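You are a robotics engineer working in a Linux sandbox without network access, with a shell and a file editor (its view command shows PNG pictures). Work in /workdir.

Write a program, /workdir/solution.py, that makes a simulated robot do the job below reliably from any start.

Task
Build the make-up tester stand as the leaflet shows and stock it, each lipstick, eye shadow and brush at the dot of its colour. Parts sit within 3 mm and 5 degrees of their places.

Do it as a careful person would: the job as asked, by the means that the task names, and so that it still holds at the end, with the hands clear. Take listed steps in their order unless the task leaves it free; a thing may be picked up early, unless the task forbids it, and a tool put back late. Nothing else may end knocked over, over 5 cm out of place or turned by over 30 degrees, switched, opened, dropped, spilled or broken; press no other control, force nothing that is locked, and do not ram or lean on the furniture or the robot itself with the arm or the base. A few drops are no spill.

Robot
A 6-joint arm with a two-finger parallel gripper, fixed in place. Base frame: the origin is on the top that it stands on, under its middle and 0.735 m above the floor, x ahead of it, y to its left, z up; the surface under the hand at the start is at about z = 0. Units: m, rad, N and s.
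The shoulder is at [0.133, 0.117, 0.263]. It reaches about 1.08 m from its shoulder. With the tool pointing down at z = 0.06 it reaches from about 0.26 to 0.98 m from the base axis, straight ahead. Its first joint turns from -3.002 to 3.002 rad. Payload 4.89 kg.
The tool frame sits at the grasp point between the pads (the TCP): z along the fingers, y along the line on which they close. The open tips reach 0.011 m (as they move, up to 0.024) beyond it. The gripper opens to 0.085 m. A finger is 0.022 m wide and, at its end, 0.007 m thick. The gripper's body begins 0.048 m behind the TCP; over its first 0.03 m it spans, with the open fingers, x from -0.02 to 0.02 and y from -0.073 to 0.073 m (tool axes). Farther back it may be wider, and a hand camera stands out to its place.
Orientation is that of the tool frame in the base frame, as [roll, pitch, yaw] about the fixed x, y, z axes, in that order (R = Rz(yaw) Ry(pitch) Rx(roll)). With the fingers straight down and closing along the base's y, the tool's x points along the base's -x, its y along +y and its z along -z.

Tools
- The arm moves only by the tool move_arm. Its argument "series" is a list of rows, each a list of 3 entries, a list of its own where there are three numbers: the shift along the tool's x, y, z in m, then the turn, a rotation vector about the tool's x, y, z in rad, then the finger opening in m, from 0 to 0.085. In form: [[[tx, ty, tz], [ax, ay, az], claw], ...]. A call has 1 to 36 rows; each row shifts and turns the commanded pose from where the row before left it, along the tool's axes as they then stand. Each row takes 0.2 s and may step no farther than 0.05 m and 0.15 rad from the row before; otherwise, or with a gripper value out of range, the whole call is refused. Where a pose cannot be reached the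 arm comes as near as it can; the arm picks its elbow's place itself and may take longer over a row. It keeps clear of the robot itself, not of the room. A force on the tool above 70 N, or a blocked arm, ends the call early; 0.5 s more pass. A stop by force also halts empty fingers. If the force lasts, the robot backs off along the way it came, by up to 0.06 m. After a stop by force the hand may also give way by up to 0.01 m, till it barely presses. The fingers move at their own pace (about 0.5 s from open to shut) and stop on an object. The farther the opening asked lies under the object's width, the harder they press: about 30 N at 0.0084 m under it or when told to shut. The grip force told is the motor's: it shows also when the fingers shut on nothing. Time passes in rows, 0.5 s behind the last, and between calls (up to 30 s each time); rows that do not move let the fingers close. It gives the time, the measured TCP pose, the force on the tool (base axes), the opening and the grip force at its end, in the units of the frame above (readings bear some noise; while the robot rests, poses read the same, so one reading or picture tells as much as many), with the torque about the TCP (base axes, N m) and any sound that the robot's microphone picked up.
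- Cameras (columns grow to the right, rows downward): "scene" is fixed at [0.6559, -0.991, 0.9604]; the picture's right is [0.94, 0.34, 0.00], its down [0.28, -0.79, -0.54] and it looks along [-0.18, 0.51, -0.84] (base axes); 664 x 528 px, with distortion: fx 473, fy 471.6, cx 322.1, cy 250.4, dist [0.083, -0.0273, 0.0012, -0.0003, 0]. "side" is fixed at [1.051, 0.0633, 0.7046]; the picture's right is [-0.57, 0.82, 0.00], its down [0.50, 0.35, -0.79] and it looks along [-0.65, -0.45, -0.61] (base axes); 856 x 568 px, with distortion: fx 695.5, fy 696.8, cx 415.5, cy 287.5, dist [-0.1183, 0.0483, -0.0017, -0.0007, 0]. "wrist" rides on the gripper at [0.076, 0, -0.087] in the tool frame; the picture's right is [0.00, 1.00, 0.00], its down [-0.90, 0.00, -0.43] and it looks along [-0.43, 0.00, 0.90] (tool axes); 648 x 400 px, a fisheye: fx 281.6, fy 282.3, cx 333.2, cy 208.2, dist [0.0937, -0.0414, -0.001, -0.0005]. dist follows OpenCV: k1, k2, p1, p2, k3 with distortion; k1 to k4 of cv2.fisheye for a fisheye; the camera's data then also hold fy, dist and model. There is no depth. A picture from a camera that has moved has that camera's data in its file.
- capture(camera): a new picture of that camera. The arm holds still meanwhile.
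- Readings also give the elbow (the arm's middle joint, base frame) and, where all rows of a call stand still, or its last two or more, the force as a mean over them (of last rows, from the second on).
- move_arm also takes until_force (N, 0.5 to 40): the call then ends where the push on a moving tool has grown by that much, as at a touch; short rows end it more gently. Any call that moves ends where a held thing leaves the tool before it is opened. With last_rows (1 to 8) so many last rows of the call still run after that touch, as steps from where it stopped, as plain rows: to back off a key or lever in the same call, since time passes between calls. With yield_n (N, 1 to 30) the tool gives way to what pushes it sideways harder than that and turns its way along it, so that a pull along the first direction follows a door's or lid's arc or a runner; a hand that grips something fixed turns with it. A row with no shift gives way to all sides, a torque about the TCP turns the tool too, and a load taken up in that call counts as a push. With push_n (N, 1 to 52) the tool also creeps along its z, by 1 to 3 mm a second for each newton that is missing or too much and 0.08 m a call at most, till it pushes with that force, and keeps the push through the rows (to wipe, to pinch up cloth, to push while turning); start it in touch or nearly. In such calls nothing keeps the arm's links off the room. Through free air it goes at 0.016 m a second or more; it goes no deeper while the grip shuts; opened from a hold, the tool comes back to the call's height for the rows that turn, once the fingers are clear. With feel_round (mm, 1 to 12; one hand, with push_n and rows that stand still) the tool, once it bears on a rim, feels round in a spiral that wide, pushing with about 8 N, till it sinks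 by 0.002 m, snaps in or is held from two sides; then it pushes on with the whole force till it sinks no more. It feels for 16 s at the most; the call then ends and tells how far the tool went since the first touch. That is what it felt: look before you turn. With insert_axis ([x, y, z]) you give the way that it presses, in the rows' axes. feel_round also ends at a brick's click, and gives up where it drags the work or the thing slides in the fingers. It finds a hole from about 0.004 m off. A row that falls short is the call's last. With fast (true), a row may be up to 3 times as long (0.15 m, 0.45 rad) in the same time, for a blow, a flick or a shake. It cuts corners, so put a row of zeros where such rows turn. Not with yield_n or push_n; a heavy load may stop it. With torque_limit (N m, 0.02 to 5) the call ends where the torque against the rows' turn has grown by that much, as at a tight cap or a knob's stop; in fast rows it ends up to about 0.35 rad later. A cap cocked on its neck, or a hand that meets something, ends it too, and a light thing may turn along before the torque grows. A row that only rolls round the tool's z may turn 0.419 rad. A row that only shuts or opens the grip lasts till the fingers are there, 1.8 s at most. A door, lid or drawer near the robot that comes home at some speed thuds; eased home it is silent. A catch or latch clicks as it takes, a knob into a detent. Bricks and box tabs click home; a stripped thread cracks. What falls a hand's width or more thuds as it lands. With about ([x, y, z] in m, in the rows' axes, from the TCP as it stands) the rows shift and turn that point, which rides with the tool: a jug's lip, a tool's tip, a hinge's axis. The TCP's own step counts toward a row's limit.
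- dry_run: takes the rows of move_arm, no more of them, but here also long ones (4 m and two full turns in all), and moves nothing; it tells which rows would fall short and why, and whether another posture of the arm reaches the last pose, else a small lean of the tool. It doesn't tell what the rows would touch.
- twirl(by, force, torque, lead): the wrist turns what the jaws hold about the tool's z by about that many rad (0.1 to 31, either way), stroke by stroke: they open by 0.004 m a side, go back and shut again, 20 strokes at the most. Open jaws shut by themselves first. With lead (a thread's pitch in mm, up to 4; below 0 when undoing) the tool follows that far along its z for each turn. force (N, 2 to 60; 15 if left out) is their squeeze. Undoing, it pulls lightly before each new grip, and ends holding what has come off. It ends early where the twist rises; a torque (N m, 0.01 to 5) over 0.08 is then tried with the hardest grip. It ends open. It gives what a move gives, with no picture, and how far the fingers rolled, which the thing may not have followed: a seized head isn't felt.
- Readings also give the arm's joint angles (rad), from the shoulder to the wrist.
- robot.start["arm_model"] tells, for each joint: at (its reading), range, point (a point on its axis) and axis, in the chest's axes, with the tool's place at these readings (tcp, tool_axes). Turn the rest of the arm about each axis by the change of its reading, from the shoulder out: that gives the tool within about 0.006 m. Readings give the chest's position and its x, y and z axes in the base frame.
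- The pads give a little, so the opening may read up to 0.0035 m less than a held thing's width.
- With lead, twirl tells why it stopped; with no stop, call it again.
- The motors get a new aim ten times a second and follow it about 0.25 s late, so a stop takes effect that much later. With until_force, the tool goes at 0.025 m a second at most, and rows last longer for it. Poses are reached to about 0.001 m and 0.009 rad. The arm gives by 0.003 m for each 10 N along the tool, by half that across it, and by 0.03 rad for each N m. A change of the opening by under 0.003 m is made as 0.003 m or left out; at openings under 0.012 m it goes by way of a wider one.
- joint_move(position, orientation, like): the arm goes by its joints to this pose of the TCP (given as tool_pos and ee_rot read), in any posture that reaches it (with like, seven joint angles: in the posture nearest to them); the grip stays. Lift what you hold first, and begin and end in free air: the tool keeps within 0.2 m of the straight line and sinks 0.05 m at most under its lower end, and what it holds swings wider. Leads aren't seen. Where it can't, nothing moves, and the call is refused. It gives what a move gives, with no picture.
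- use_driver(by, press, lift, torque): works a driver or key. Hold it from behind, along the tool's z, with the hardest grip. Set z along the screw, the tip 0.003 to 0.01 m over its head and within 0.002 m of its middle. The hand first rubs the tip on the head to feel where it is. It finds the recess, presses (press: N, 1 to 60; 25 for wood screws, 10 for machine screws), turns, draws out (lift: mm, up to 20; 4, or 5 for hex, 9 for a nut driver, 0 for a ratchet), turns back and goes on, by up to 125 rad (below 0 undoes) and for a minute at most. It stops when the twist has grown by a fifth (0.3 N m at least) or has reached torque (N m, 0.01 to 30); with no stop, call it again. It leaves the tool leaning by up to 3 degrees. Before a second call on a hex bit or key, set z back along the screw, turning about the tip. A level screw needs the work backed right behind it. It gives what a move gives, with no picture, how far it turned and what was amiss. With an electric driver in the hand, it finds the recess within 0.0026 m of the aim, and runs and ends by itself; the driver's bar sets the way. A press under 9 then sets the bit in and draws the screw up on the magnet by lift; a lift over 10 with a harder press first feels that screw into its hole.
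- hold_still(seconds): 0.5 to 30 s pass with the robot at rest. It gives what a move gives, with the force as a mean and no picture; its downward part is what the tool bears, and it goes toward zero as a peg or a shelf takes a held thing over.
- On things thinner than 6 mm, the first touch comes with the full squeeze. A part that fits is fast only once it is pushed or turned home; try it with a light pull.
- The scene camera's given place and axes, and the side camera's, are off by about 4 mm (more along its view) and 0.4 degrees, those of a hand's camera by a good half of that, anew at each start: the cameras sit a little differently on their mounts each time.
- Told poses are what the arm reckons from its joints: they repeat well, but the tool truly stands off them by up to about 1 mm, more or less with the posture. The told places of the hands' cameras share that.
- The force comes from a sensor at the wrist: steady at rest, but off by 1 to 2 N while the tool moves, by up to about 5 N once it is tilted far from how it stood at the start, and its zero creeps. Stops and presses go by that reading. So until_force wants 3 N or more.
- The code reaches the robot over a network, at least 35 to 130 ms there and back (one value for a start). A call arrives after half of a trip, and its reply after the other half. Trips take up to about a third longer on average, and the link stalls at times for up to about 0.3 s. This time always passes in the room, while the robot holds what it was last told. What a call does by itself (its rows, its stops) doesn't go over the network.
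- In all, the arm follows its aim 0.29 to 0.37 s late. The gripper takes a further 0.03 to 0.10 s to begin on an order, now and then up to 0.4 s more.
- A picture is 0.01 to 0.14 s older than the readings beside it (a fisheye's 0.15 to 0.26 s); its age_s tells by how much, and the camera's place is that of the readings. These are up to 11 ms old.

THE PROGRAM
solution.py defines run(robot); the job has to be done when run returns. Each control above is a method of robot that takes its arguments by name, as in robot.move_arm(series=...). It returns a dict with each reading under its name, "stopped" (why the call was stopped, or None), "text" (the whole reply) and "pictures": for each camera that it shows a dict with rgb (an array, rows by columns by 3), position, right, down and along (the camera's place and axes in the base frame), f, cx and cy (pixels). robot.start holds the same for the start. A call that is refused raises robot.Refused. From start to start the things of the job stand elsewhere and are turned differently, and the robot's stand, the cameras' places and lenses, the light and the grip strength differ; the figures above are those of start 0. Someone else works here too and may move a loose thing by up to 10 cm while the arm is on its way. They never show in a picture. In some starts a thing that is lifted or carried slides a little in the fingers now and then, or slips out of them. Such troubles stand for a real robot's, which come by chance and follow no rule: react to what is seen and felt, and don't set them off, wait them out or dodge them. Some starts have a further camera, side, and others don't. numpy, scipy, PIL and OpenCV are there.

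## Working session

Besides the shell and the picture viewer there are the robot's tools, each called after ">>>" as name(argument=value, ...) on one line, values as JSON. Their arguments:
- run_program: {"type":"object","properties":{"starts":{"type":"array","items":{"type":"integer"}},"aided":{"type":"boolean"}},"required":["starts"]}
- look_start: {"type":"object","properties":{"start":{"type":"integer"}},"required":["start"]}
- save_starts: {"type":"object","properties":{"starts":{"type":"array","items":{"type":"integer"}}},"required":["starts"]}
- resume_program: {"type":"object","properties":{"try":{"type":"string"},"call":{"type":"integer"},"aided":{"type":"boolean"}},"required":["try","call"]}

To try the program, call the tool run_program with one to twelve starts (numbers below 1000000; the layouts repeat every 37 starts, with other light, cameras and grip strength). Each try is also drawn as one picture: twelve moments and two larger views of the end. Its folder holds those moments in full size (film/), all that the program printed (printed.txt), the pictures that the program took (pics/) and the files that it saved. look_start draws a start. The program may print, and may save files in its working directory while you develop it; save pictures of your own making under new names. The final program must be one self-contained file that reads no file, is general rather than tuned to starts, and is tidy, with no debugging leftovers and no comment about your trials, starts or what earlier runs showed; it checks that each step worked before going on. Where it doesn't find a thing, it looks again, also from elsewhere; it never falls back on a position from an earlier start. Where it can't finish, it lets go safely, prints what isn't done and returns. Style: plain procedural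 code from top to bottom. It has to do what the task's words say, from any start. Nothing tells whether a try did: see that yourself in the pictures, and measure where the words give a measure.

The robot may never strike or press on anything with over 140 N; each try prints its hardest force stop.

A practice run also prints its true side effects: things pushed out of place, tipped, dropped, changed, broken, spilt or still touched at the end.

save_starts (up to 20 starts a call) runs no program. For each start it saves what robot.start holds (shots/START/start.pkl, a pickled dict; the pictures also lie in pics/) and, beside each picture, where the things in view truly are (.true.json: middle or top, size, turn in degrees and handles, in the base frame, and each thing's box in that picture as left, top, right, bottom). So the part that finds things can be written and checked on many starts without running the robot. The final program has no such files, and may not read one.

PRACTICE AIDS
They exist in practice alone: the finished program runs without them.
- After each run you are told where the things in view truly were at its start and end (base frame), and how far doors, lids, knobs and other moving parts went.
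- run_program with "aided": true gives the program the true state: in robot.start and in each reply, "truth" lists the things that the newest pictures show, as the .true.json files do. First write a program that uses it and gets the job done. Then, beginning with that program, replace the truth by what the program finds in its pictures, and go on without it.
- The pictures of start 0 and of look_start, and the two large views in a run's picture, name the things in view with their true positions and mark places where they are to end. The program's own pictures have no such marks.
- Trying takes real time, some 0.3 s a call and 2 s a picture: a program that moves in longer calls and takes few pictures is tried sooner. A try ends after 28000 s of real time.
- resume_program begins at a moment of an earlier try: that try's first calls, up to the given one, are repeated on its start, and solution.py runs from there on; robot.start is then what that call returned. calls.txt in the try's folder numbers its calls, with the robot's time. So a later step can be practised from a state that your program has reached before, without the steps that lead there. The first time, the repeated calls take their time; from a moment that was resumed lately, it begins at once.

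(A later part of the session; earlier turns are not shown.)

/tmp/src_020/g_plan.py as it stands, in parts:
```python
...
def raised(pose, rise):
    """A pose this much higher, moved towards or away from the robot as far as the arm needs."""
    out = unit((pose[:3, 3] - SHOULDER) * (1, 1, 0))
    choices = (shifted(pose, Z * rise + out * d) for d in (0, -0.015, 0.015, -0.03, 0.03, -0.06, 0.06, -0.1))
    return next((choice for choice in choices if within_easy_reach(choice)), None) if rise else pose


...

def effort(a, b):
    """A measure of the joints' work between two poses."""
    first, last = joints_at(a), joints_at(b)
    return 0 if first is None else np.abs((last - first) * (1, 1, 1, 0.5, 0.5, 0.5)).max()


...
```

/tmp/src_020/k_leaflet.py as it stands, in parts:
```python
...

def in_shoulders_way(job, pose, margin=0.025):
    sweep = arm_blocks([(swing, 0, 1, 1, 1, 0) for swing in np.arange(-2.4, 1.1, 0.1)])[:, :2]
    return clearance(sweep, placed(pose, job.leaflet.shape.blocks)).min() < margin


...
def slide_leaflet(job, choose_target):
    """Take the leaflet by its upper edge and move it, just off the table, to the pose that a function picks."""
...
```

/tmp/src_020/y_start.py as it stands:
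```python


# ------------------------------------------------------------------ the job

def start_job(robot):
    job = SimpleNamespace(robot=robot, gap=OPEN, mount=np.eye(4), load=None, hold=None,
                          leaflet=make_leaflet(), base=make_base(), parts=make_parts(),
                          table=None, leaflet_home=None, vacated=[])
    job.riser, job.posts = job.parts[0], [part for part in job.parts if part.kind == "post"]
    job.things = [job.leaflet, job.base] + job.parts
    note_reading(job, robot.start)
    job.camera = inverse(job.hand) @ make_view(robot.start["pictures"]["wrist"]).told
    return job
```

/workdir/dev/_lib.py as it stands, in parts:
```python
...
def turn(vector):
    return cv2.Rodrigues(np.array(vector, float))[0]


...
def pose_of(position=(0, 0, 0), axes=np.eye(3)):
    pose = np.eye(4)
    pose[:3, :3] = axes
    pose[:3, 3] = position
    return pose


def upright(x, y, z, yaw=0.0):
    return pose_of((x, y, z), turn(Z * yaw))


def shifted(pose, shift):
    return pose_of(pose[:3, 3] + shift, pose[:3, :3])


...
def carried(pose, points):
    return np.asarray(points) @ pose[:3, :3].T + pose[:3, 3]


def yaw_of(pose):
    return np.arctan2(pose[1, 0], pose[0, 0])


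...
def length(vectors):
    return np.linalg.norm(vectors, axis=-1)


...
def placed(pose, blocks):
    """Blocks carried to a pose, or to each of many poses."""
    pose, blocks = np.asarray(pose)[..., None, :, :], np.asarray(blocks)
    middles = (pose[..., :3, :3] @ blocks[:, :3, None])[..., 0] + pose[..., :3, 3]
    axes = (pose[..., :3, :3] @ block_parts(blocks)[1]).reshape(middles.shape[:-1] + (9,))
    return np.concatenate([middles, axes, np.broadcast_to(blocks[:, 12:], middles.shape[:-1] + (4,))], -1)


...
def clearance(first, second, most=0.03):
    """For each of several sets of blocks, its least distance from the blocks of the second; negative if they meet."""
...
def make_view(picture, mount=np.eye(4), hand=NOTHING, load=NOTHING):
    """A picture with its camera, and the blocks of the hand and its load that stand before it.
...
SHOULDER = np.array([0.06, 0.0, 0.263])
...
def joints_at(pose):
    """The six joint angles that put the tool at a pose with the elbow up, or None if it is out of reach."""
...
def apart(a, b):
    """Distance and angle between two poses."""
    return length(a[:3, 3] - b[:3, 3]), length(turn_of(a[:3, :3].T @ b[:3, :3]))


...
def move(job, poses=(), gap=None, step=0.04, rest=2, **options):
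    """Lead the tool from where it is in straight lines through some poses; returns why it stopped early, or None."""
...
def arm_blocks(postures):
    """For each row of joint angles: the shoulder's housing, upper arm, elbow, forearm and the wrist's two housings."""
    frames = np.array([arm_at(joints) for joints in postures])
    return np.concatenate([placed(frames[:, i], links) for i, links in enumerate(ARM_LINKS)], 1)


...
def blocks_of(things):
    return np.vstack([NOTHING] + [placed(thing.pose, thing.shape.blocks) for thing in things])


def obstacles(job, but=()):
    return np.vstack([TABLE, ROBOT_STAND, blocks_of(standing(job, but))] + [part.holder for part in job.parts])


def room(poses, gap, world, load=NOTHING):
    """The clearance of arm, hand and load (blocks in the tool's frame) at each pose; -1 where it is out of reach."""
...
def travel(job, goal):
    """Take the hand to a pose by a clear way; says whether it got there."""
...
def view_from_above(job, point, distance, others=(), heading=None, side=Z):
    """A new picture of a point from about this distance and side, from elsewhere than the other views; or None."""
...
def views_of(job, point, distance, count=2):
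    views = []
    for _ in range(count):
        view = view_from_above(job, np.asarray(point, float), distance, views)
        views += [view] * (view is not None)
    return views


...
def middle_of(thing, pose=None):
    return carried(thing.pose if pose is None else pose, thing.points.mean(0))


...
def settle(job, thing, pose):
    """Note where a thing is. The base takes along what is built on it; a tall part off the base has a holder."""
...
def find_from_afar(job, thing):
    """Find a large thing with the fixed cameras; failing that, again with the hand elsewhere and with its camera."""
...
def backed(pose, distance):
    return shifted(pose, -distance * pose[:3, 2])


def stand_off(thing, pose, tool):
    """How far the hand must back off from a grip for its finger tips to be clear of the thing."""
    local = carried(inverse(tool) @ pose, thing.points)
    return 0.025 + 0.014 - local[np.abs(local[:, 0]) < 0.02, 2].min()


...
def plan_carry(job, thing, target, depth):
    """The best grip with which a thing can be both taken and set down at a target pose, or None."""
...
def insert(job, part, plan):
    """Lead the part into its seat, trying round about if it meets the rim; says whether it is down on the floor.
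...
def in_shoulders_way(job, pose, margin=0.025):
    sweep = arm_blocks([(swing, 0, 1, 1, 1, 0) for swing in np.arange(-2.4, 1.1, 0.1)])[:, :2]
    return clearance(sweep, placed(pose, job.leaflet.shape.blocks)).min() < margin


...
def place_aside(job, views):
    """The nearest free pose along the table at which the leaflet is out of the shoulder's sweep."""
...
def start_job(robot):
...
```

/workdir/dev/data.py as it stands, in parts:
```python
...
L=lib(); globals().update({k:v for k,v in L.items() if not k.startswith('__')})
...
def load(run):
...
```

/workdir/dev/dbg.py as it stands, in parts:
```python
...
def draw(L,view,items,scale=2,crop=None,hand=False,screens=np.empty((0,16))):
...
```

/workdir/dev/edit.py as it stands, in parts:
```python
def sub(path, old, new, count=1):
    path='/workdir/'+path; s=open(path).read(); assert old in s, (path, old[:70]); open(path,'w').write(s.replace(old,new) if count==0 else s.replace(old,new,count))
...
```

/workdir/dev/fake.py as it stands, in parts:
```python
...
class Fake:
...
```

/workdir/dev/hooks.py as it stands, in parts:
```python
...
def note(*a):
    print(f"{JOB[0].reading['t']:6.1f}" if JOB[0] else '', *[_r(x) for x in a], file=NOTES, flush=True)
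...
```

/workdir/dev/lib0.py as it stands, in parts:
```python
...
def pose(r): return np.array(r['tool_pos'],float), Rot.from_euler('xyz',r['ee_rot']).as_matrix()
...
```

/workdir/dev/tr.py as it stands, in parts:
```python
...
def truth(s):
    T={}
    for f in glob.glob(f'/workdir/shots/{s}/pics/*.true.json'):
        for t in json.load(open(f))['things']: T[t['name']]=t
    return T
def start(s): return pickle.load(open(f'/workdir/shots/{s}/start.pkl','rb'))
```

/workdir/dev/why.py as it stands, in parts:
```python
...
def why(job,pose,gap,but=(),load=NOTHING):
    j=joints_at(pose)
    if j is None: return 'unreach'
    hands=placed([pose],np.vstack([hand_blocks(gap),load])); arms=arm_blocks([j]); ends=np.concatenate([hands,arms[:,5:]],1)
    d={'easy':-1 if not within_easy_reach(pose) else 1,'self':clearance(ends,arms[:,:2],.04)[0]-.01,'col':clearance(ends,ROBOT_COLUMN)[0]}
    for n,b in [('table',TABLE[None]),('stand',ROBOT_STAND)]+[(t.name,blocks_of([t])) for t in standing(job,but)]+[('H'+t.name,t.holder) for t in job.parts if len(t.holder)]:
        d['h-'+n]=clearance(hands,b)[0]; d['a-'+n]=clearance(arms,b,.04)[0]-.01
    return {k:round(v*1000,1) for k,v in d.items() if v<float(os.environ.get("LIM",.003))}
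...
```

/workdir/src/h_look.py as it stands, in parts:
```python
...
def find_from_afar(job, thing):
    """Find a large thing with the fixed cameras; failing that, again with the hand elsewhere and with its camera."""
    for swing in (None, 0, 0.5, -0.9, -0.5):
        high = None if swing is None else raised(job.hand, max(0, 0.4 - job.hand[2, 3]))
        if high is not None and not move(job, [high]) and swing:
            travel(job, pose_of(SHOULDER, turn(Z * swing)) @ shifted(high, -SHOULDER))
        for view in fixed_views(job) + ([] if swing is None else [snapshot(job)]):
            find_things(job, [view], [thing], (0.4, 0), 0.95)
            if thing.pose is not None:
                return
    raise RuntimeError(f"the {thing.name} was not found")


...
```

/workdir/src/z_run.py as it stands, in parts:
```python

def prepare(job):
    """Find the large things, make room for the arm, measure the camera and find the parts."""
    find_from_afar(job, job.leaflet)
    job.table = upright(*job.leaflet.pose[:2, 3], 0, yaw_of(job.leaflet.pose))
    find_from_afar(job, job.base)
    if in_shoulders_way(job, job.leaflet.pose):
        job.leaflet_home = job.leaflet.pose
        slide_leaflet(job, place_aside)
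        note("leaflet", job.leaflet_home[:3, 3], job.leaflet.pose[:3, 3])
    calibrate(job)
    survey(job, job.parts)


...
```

```bash
cd /workdir; cat dev/data.py dev/tr.py; cat > dev/st.py <<'E'
# can the arm leave the start?
from why import *
import multiprocessing as mp
def one(s):
    t0=time.time(); job=start_job(Fake(s,L)); f=f'/tmp/lb{s}.pkl'
    if not os.path.exists(f):
        find_from_afar(job,job.leaflet); job.table=upright(*job.leaflet.pose[:2,3],0,yaw_of(job.leaflet.pose)); find_from_afar(job,job.base)
        pickle.dump((job.leaflet.pose,job.base.pose,job.robot.t),open(f,'wb')); job=start_job(Fake(s,L))
    lp,bp,tt=pickle.load(open(f,'rb')); settle(job,job.leaflet,lp); job.table=upright(*lp[:2,3],0,yaw_of(lp)); settle(job,job.base,bp)
    b=truth(s)['tester stand base']; be=length(np.array(b.get('middle') or b.get('centre'))[:2]-bp[:2,3])
    sw=joints_at(job.hand)[0]; free=room([job.hand],job.gap,obstacles(job))[0]
    sws=np.arange(-2.4,1.1,.05); cl=clearance(arm_blocks([(w,0,1,1,1,0) for w in sws])[:,:1],blocks_of([job.leaflet]))
    out=f'{s} ({s%37}) t={tt:.0f} base err {be*1000:.0f} swing {sw:.2f} free {free*1000:.0f} mincl {cl.min()*1000:.0f} at {sws[cl.argmin()]:.2f} '
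    L['snapshot']=lambda job:SimpleNamespace(pose=job.hand@job.camera)
    if in_shoulders_way(job,lp):
        v=views_of(job,carried(lp,(0.1,0,0.12)),0.4); out+=f'views {len(v)} '
        p=place_aside(job,[])
        if p is not None:
            pl=plan_carry(job,job.leaflet,p,0); job.gap=.03
            if pl is None: out+='NO leaflet plan'
            elif not travel(job,backed(lp@pl.tool,stand_off(job.leaflet,lp,lp@pl.tool))): out+='NO leaflet way'
            else: out+=f'slide {apart(p,lp)[0]*1000:.0f}'
    else:
        out+='view %s'%(view_from_above(job,bp[:3,3],.3) is not None)
    return out
if __name__=='__main__':
    for o in mp.Pool(2).imap(one,[int(a) for a in sys.argv[1:]] or sorted(int(a) for a in os.listdir('/workdir/shots'))): print(o,flush=True)
E
cd dev; OMP_NUM_THREADS=1 timeout 570 python3 st.py > /tmp/st.txt 2>&1; cat /tmp/st.txt | cut -c1-150
```

```text
from dbg import *
import time,re
L=lib(); globals().update({k:v for k,v in L.items() if not k.startswith('__')})
def nt(*a): print(*[np.round(x,3) if isinstance(x,(np.ndarray,float,np.floating)) else x for x in a])
L['note']=lambda *a:None
from fake import Fake
S8=[0,1,7,12,4,3,9,24,33,5,15]
def load(run):
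    s=int(run.split('start')[1]); D=pickle.load(open(f'/workdir/runs/{run}/log.pkl','rb'))
    P=sorted(glob.glob(f'/workdir/runs/{run}/pics/*_wrist.png'))[1:]
    job=start_job(Fake(s%37,L)); job.mount=D['mount']
    job.leaflet.pose=D['poses']['leaflet']; job.base.pose=D['poses']['base']
    assert len(P)==len(D['log']),(len(P),len(D['log']))
    class Lazy(dict):
        def __missing__(s,i):
            e=D['log'][i]; p=picture(P[i]); p['position']=e.get('place',p['position']); ld=[t for t in job.things if t.name==e['load']]; s[i]=make_view(p,job.mount,placed(e['hand'],hand_blocks(e['gap'])[:-3]),e.get('held',placed(e['hand']@e['hold'],ld[0].shape.blocks) if ld else NOTHING)); s[i].file=P[i]; return s[i]
    return job,D,Lazy()
def visits(run):
    job,D,V=load(run)
    N=[l for l in open(f'/workdir/runs/{run}/notes.txt') if ' visit ' in l]
    ts=[float(l.split()[0]) for l in N]+[1e9]; pl=[np.array(eval(l.split('visit')[1])) for l in N]
    return job,[(p,[V[i] for i,e in enumerate(D['log']) if a<e['t']<=b+0.05 and e['t']>a+0.1]) for p,a,b in zip(pl,ts,ts[1:])]
def tpose(T,name):
    n={'riser':'lipstick riser'}.get(name,name)
    if n not in T: return None
    t=T[n]; m=t.get('middle') or t.get('centre'); return np.array(m),t
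if __name__=='__main__': print(list(truth(0).values())[1])
import json,glob,pickle
def truth(s):
    T={}
    for f in glob.glob(f'/workdir/shots/{s}/pics/*.true.json'):
        for t in json.load(open(f))['things']: T[t['name']]=t
    return T
def start(s): return pickle.load(open(f'/workdir/shots/{s}/start.pkl','rb'))
0 (0) t=0 base err 7 swing -0.56 free 30 mincl 30 at -2.40 view True
1 (1) t=0 base err 6 swing -0.47 free 30 mincl 30 at -2.40 view True
2 (2) t=0 base err 8 swing -1.13 free 30 mincl 30 at -2.40 view True
3 (3) t=0 base err 16 swing 0.28 free 30 mincl -41 at -0.70 views 2 slide 88
4 (4) t=0 base err 2 swing -1.64 free 23 mincl 30 at -2.40 view True
5 (5) t=0 base err 10 swing -1.73 free 15 mincl 27 at -2.00 view True
6 (6) t=0 base err 10 swing 0.08 free 9 mincl -66 at -0.75 views 2 slide 153
7 (7) t=0 base err 9 swing -0.51 free 30 mincl 30 at -2.40 view True
8 (8) t=0 base err 3 swing -1.22 free 30 mincl 30 at -2.40 view True
9 (9) t=0 base err 7 swing 0.06 free 18 mincl -63 at -0.85 views 2 slide 153
10 (10) t=0 base err 10 swing 0.07 free 30 mincl -63 at -0.85 views 2 slide 121
11 (11) t=0 base err 5 swing -0.22 free 30 mincl 8 at -0.55 views 2 slide 22
12 (12) t=0 base err 6 swing -0.95 free 30 mincl 30 at -2.40 view True
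13 (13) t=0 base err 2 swing -0.47 free 30 mincl -12 at -2.05 views 2 slide 55
14 (14) t=0 base err 11 swing -0.80 free 30 mincl 30 at -2.40 view True
15 (15) t=0 base err 13 swing -0.53 free 21 mincl -55 at -1.75 views 2 slide 110
16 (16) t=0 base err 8 swing -1.75 free 10 mincl 30 at -2.40 view True
17 (17) t=0 base err 10 swing 0.07 free -3 mincl -67 at -0.75 views 2 slide 164
18 (18) t=0 base err 5 swing 0.46 free -8 mincl -67 at -0.90 views 2 slide 175
19 (19) t=0 base err 6 swing 0.65 free 30 mincl -71 at -0.90 views 2 slide 175
20 (20) t=0 base err 0 swing 0.62 free 22 mincl -63 at -0.85 views 2 slide 154
21 (21) t=0 base err 6 swing 0.19 free 30 mincl -39 at -1.15 views 2 slide 88
22 (22) t=0 base err 3 swing -0.99 free 30 mincl 30 at -2.40 view True
23 (23) t=0 base err 2 swing -1.04 free 30 mincl 30 at -2.40 view True
24 (24) t=0 base err 5 swing 0.07 free 10 mincl -63 at -0.80 views 2 slide 164
25 (25) t=0 base err 8 swing -1.97 free -33 mincl 30 at -2.40 view True
26 (26) t=0 base err 3 swing -0.67 free 30 mincl 30 at -2.40 view True
27 (27) t=0 base err 2 swing 0.48 free 10 mincl 8 at -1.10 views 2 slide 22
28 (28) t=0 base err 4 swing 0.07 free 30 mincl -64 at -0.90 views 2 slide 110
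29 (29) t=0 base err 6 swing 0.19 free 30 mincl -17 at -0.60 views 2 slide 55
30 (30) t=0 base err 9 swing 0.08 free 11 mincl -66 at -0.85 views 2 slide 164
31 (31) t=0 base err 23 swing -1.31 free 30 mincl 30 at -2.40 view True
32 (32) t=0 base err 8 swing -1.32 free 30 mincl 30 at -2.40 view True
33 (33) t=0 base err 9 swing 0.38 free 28 mincl -63 at -0.85 views 2 slide 165
34 (34) t=0 base err 6 swing 0.10 free 8 mincl -64 at -0.95 views 2 slide 186
35 (35) t=0 base err 7 swing -1.89 free -17 mincl 30 at -2.40 view True
36 (36) t=0 base err 3 swing 0.54 free 30 mincl -66 at -0.95 views 2 slide 186
85 (11) t=0 base err 5 swing -0.61 free -6 mincl 3 at -1.10 views 0 NO leaflet way
301 (5) t=0 base err 2 swing -0.58 free 30 mincl 18 at -1.45 views 2 
302 (6) t=0 base err 4 swing 0.30 free 13 mincl -63 at -0.85 views 2 slide 153
305 (9) t=0 base err 12 swing 0.38 free 16 mincl -68 at -0.95 views 2 slide 153
306 (10) t=0 base err 4 swing 0.22 free 30 mincl -62 at -0.75 views 2 slide 121
307 (11) t=0 base err 3 swing 0.77 free 30 mincl 7 at -0.55 views 2 slide 22
309 (13) t=0 base err 2 swing -0.60 free 30 mincl -15 at -2.05 views 2 slide 55
311 (15) t=0 base err 9 swing -0.11 free 30 mincl -67 at -1.75 views 2 slide 120
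313 (17) t=0 base err 5 swing 0.07 free 6 mincl -67 at -0.75 views 2 slide 153
314 (18) t=0 base err 2 swing 0.09 free 3 mincl -65 at -0.85 views 2 slide 175
315 (19) t=0 base err 6 swing 0.07 free 4 mincl -67 at -0.85 views 2 slide 175
316 (20) t=0 base err 9 swing 0.09 free 30 mincl -65 at -0.85 views 2 slide 132
317 (21) t=0 base err 16 swing 0.21 free 30 mincl -35 at -1.20 views 2 slide 88
320 (24) t=0 base err 7 swing 0.22 free 20 mincl -64 at -0.80 views 2 slide 165
323 (27) t=0 base err 3 swing 0.33 free 30 mincl 10 at -1.10 views 2 slide 22
324 (28) t=0 base err 2 swing 0.07 free 30 mincl -53 at -0.85 views 2 slide 99
325 (29) t=0 base err 11 swing -0.38 free 6 mincl -19 at -1.05 views 2 slide 55
326 (30) t=0 base err 7 swing 0.08 free 17 mincl -68 at -0.90 views 2 slide 165
329 (33) t=0 base err 4 swing 0.10 free 5 mincl -67 at -0.85 views 2 slide 176
330 (34) t=0 base err 6 swing -0.11 free -9 mincl -71 at -0.90 views 2 slide 186
332 (36) t=0 base err 14 swing 0.54 free 11 mincl -60 at -0.75 views 2 slide 187
338 (5) t=0 base err 10 swing -0.16 free 30 mincl 29 at -2.00 view True
339 (6) t=0 base err 14 swing 0.42 free 0 mincl -71 at -0.65 views 2 slide 153
342 (9) t=0 base err 7 swing 0.32 free 30 mincl -62 at -0.85 views 2 slide 154
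343 (10) t=0 base err 3 swing 0.19 free 30 mincl -62 at -0.85 views 2 slide 121
344 (11) t=0 base err 1 swing -0.74 free 1 mincl 5 at -0.55 views 0 NO leaflet way
346 (13) t=0 base err 14 swing -0.96 free 30 mincl -20 at -2.10 views 2 slide 66
350 (17) t=0 base err 9 swing 0.07 free 7 mincl -68 at -0.75 views 2 slide 154
351 (18) t=0 base err 7 swing 0.47 free 19 mincl -66 at -0.90 views 2 slide 175
352 (19) t=0 base err 7 swing 0.34 free 20 mincl -69 at -0.90 views 2 slide 175
353 (20) t=0 base err 5 swing -0.18 free 1 mincl -69 at -0.85 views 2 slide 153
354 (21) t=0 base err 3 swing 0.70 free 30 mincl -34 at -1.15 views 2 slide 88
357 (24) t=0 base err 3 swing 0.07 free 16 mincl -65 at -0.85 views 2 slide 154
360 (27) t=0 base err 16 swing 0.78 free 30 mincl 14 at -0.50 views 2 slide 22
361 (28) t=0 base err 8 swing 0.25 free 30 mincl -55 at -0.80 views 2 slide 99
362 (29) t=0 base err 3 swing -0.29 free 30 mincl -13 at -1.10 views 2 slide 44
363 (30) t=0 base err 8 swing 0.39 free 30 mincl -66 at -0.90 views 2 slide 153
366 (33) t=0 base err 2 swing 0.10 free 3 mincl -68 at -0.85 views 2 slide 175
367 (34) t=0 base err 10 swing 0.16 free -6 mincl -63 at -0.80 views 2 slide 208
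369 (36) t=0 base err 3 swing 0.54 free 30 mincl -67 at -0.95 views 2 slide 175
375 (5) t=0 base err 5 swing -0.66 free 30 mincl 16 at -1.45 views 2 slide 22
376 (6) t=0 base err 2 swing 0.08 free 16 mincl -63 at -0.80 views 2 slide 153
379 (9) t=0 base err 6 swing 0.06 free 21 mincl -66 at -0.95 views 2 slide 164
380 (10) t=0 base err 12 swing -0.09 free 19 mincl -63 at -0.75 views 2 slide 110
381 (11) t=0 base err 8 swing -0.15 free 30 mincl -5 at -0.55 views 2 slide 33
383 (13) t=0 base err 37 swing -1.52 free -47 mincl -45 at -1.80 views 0 NO leaflet way
387 (17) t=0 base err 5 swing 0.44 free 26 mincl -67 at -0.75 views 2 slide 164
388 (18) t=0 base err 11 swing 0.09 free -7 mincl -63 at -0.75 views 2 slide 175
389 (19) t=0 base err 14 swing 0.07 free 16 mincl -65 at -0.90 views 2 slide 165
390 (20) t=0 base err 8 swing -0.06 free 17 mincl -67 at -0.85 views 2 slide 143
391 (21) t=0 base err 5 swing 0.72 free 30 mincl -29 at -1.15 views 2 slide 77
394 (24) t=0 base err 9 swing -0.09 free 2 mincl -58 at -0.85 views 2 slide 165
397 (27) t=0 base err 8 swing -1.03 free -2 mincl 4 at -0.55 views 0 NO leaflet way
398 (28) t=0 base err 9 swing 0.10 free 30 mincl -65 at -0.90 views 2 slide 120
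399 (29) t=0 base err 1 swing 0.36 free 29 mincl -14 at -1.10 views 2 slide 44
400 (30) t=0 base err 10 swing 0.08 free 13 mincl -66 at -0.90 views 2 slide 164
403 (33) t=0 base err 12 swing 0.10 free -5 mincl -65 at -0.85 views 2 slide 186
404 (34) t=0 base err 1 swing 0.66 free 30 mincl -64 at -0.85 views 2 slide 186
406 (36) t=0 base err 8 swing 0.55 free 30 mincl -67 at -0.90 views 2 slide 187
```

```bash
cd /workdir/dev; cat > /tmp/q.py <<'E'
import sys; sys.path.insert(0,'/workdir/dev')
from why import *
ims=[]
for s in (383,397,344,25,35,330,18,388):
    job=start_job(Fake(s,L)); lp,bp,tt=pickle.load(open(f'/tmp/lb{s}.pkl','rb')); settle(job,job.leaflet,lp); settle(job,job.base,bp)
    T=truth(s); lf=[v for k,v in T.items() if 'leaf' in k]
    print(s,why(job,job.hand,job.gap),np.round(lp[:3,3],3),np.round(np.degrees(yaw_of(lp)),1),np.round(middle_of(job.leaflet),3),[(l.get('middle'),l.get('turn'),l.get('size')) for l in lf], np.round(job.hand[:3,3],3))
    if s in (383,397):
      for c,p in job.robot.start['pictures'].items():
        if c!='wrist':
            v=make_view(p); ims.append(draw(L,v,[(job.leaflet.shape,lp),(job.base.shape,bp)],scale=1))
ims=[cv2.resize(i,(800,int(800*i.shape[0]/i.shape[1]))) for i in ims]
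H=max(i.shape[0] for i in ims); ims=[np.pad(i,((0,H-i.shape[0]),(0,0),(0,0))) for i in ims]
cv2.imwrite('/workdir/v/a.png',np.vstack([np.hstack(ims[:2]),np.hstack(ims[2:4])]))
E
python3 /tmp/q.py; grep -n "def make_leaflet" -A22 ../src/c_things.py
```

```text
383 {'a-leaflet': np.float64(-46.8)} [ 0.446 -0.168  0.001] 1.7 [ 0.445 -0.081  0.081] [] [ 0.219 -0.516  0.289]
397 {'a-leaflet': np.float64(-2.2)} [0.491 0.196 0.008] 44.9 [0.429 0.258 0.087] [] [ 0.371 -0.259  0.341]
344 {'a-leaflet': np.float64(0.8)} [0.484 0.196 0.007] 42.6 [0.425 0.26  0.086] [] [ 0.455 -0.18   0.256]
25 {'a-stand': np.float64(-32.6), 'h-leaflet': np.float64(-1.4)} [ 0.184 -0.42  -0.   ] 86.6 [ 0.097 -0.415  0.079] [] [ 0.014 -0.454  0.271]
35 {'a-stand': np.float64(-16.6)} [ 0.201 -0.461  0.002] 90.5 [ 0.113 -0.462  0.08 ] [] [ 0.046 -0.47   0.302]
330 {'a-leaflet': np.float64(-8.6)} [0.387 0.11  0.007] 49.0 [0.321 0.168 0.086] [] [0.519 0.083 0.245]
18 {'a-stand': np.float64(-8.2)} [0.393 0.098 0.002] 45.4 [0.331 0.16  0.081] [] [0.33  0.282 0.317]
388 {'a-leaflet': np.float64(-6.6)} [0.381 0.109 0.006] 45.8 [0.318 0.171 0.084] [] [0.759 0.195 0.155]
40:def make_leaflet():
41-    discs = [(80, 115, 175), (60, 155, 140), (110, 155, 60), (222, 182, 62)]
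42-    looks = [spots(c, 15, (59 + 21.5 * i, 0, 24)) for i, c in enumerate(discs)]
43-    looks += [spots((218, 145, 112), 12, [(x, 0, 72) for x in (58, 80, 105, 128)]),
44-              spots((85, 70, 55), 14, [(-70, 0, 237), (-40, 0, 231), (55, 0, 51), (130, 0, 51)]),
45-              spots((125, 122, 112), 25, [(x, 0, 286) for x in range(-185, 135, 40)]),
46-              spots(PAPER, 200, [(x, 0, z) for x in (-180, -20, 20, 185) for z in (25, 70)]
47-                    + [(x, 0, 300) for x in (-190, -100, 0, 100, 190)])]
48-    leaflet = make_thing("leaflet", "leaflet", leaflet_shape(), looks, 2 * np.pi)
49-    leaflet.rests = [LEAFLET_LEAN]
50-    return leaflet
51-
52-
53-def make_base():
54-    wells = [(135, 175, 235), (110, 228, 222), (178, 225, 125), (244, 215, 150)]
55-    dots = [(240, 205, 175), (246, 175, 185), (248, 165, 120), (240, 115, 110), (180, 115, 175), (175, 130, 105)]
56-    looks = [spots(c, 15, (*at, WELL_FLOOR)) for c, at in zip(wells, WELLS)]
57-    looks += [spots(c, 12, (*at, BASE_TOP)) for c, at in zip(dots, LIPSTICK_DOTS)]
58-    looks += [spots((125, 118, 105), 14, [(*at, BASE_TOP) for at in POST_HOLES + BRUSH_HOLES]),
59-              spots(PAPER, 200, [(x, y, BASE_TOP) for x in (-128, 90) for y in (-30, 40, 74)])]
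60-    return make_thing("base", "base", base_shape(), looks, 2 * np.pi)
61-
62-
```

View /workdir/v/a.png

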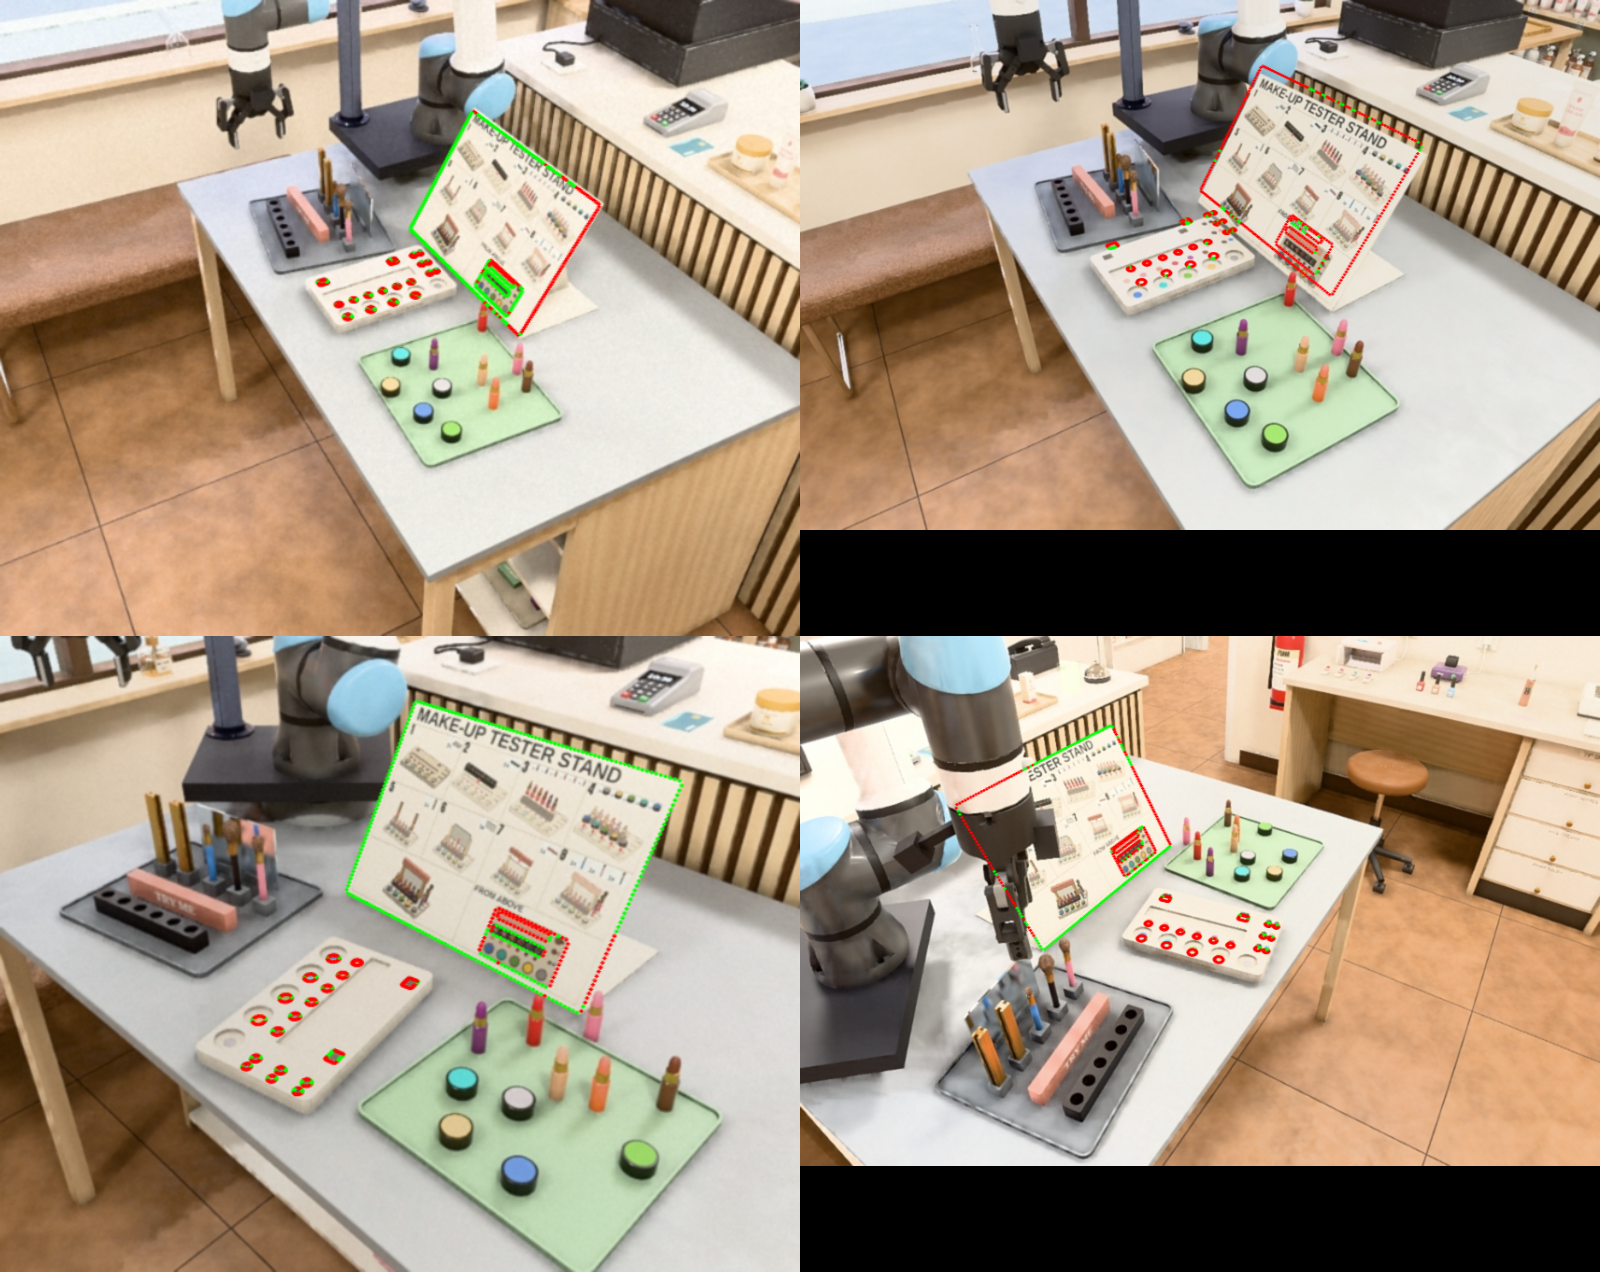

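```bash
cd /workdir; cp -r src /tmp/src_021; cat > /tmp/e.py <<'E'
import sys; sys.path.insert(0,'/workdir/dev')
from edit import *
sub('src/g_plan.py','''def effort(a, b):''','''def swing_high(job, angle):
    """Lift the hand above everything on the table, and swing the arm round by an angle."""
    high = raised(job.hand, max(0, 0.42 - job.hand[2, 3]))
    if high is not None and travel(job, high) and angle:
        travel(job, pose_of(SHOULDER, turn(Z * angle)) @ shifted(high, -SHOULDER))


def effort(a, b):''')
sub('src/h_look.py','''        high = None if swing is None else raised(job.hand, max(0, 0.4 - job.hand[2, 3]))
        if high is not None and not move(job, [high]) and swing:
            travel(job, pose_of(SHOULDER, turn(Z * swing)) @ shifted(high, -SHOULDER))
''','''        if swing is not None:
            swing_high(job, swing)
''')
sub('src/k_leaflet.py','''def in_shoulders_way(job, pose, margin=0.025):
    sweep = arm_blocks([(swing, 0, 1, 1, 1, 0) for swing in np.arange(-2.4, 1.1, 0.1)])[:, :2]
    return clearance(sweep, placed(pose, job.leaflet.shape.blocks)).min() < margin
''','''def in_shoulders_way(job, pose, margin=0.025, swings=np.arange(-2.4, 1.1, 0.1)):
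    sweep = arm_blocks([(swing, 0, 1, 1, 1, 0) for swing in swings])[:, :2]
    return clearance(sweep, placed(pose, job.leaflet.shape.blocks)).min() < margin


def rise_over_leaflet(job):
    """Lift the hand, and swing the arm on until its shoulder is clear of the leaflet's corner."""
    pose, swing = job.leaflet.pose, job.reading["joint angles"][0]
    free = [angle for angle in np.arange(0, 1.6, 0.1) if not in_shoulders_way(job, pose, swings=[swing + angle])]
    job.leaflet.pose = None
    swing_high(job, min(free, default=0))
    job.leaflet.pose = pose
''')
sub('src/k_leaflet.py','''        return None
    along = pose''','''        return None
    job.leaflet_home = pose if job.leaflet_home is None else job.leaflet_home
    along = pose''')
sub('src/y_start.py' if 'def prepare' in open('/workdir/src/y_start.py').read() else 'src/z_run.py','''    if in_shoulders_way(job, job.leaflet.pose):
        job.leaflet_home = job.leaflet.pose
        slide_leaflet(job, place_aside)
        note("leaflet", job.leaflet_home[:3, 3], job.leaflet.pose[:3, 3])
''','''    rise_over_leaflet(job)
    note("leaflet afar", job.leaflet.pose[:3, 3])
    slide_leaflet(job, place_aside)
    note("leaflet", None if job.leaflet_home is None else job.leaflet_home[:3, 3], job.leaflet.pose[:3, 3])
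''')
sub('dev/st.py','''    if in_shoulders_way(job,lp):
        v=views_of(job,carried(lp,(0.1,0,0.12)),0.4); out+=f'views {len(v)} '
''','''    rise_over_leaflet(job); out+=f'z {job.hand[2,3]:.2f} sw {joints_at(job.hand)[0]:.2f} '
    v=views_of(job,carried(lp,(0.1,0,0.12)),0.4); out+=f'views {len(v)} '
    if in_shoulders_way(job,lp):
''')
E
python3 /tmp/e.py; cd dev; OMP_NUM_THREADS=1 timeout 570 python3 st.py > /tmp/st.txt 2>&1; cat /tmp/st.txt | awk '{ if ($0 ~ /NO|views [01]|False|Error/ || $0 !~ /z 0.42/ || $10<8) print }' | cut -c1-150; wc -l /tmp/st.txt
```

```text
17 (17) t=0 base err 10 swing 0.07 free -3 mincl -67 at -0.75 z 0.42 sw 0.37 views 2 slide 164
18 (18) t=0 base err 5 swing 0.46 free -8 mincl -67 at -0.90 z 0.32 sw 0.46 views 2 slide 175
25 (25) t=0 base err 8 swing -1.97 free -33 mincl 30 at -2.40 z 0.27 sw -1.97 views 2 view True
35 (35) t=0 base err 7 swing -1.89 free -17 mincl 30 at -2.40 z 0.30 sw -1.89 views 2 view True
85 (11) t=0 base err 5 swing -0.61 free -6 mincl 3 at -1.10 z 0.42 sw -0.31 views 2 slide 33
313 (17) t=0 base err 5 swing 0.07 free 6 mincl -67 at -0.75 z 0.42 sw 0.27 views 2 slide 153
314 (18) t=0 base err 2 swing 0.09 free 3 mincl -65 at -0.85 z 0.42 sw 0.39 views 2 slide 175
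315 (19) t=0 base err 6 swing 0.07 free 4 mincl -67 at -0.85 z 0.42 sw 0.27 views 2 slide 175
325 (29) t=0 base err 11 swing -0.38 free 6 mincl -19 at -1.05 z 0.42 sw -0.28 views 2 slide 55
329 (33) t=0 base err 4 swing 0.10 free 5 mincl -67 at -0.85 z 0.42 sw 0.40 views 2 slide 176
330 (34) t=0 base err 6 swing -0.11 free -9 mincl -71 at -0.90 z 0.42 sw 0.39 views 2 slide 186
339 (6) t=0 base err 14 swing 0.42 free 0 mincl -71 at -0.65 z 0.42 sw 0.42 views 2 slide 153
344 (11) t=0 base err 1 swing -0.74 free 1 mincl 5 at -0.55 z 0.42 sw -0.34 views 2 slide 22
350 (17) t=0 base err 9 swing 0.07 free 7 mincl -68 at -0.75 z 0.42 sw 0.27 views 2 slide 154
353 (20) t=0 base err 5 swing -0.18 free 1 mincl -69 at -0.85 z 0.42 sw 0.02 views 2 slide 153
366 (33) t=0 base err 2 swing 0.10 free 3 mincl -68 at -0.85 z 0.42 sw 0.40 views 2 slide 175
367 (34) t=0 base err 10 swing 0.16 free -6 mincl -63 at -0.80 z 0.42 sw 0.16 views 2 slide 208
383 (13) t=0 base err 37 swing -1.52 free -47 mincl -45 at -1.80 z 0.42 sw -1.12 views 2 slide 87
388 (18) t=0 base err 11 swing 0.09 free -7 mincl -63 at -0.75 z 0.42 sw 0.59 views 2 slide 175
394 (24) t=0 base err 9 swing -0.09 free 2 mincl -58 at -0.85 z 0.42 sw 0.11 views 2 slide 165
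397 (27) t=0 base err 8 swing -1.03 free -2 mincl 4 at -0.55 z 0.42 sw -0.43 views 2 slide 33
403 (33) t=0 base err 12 swing 0.10 free -5 mincl -65 at -0.85 z 0.42 sw 0.50 views 2 slide 186
96 /tmp/st.txt
```

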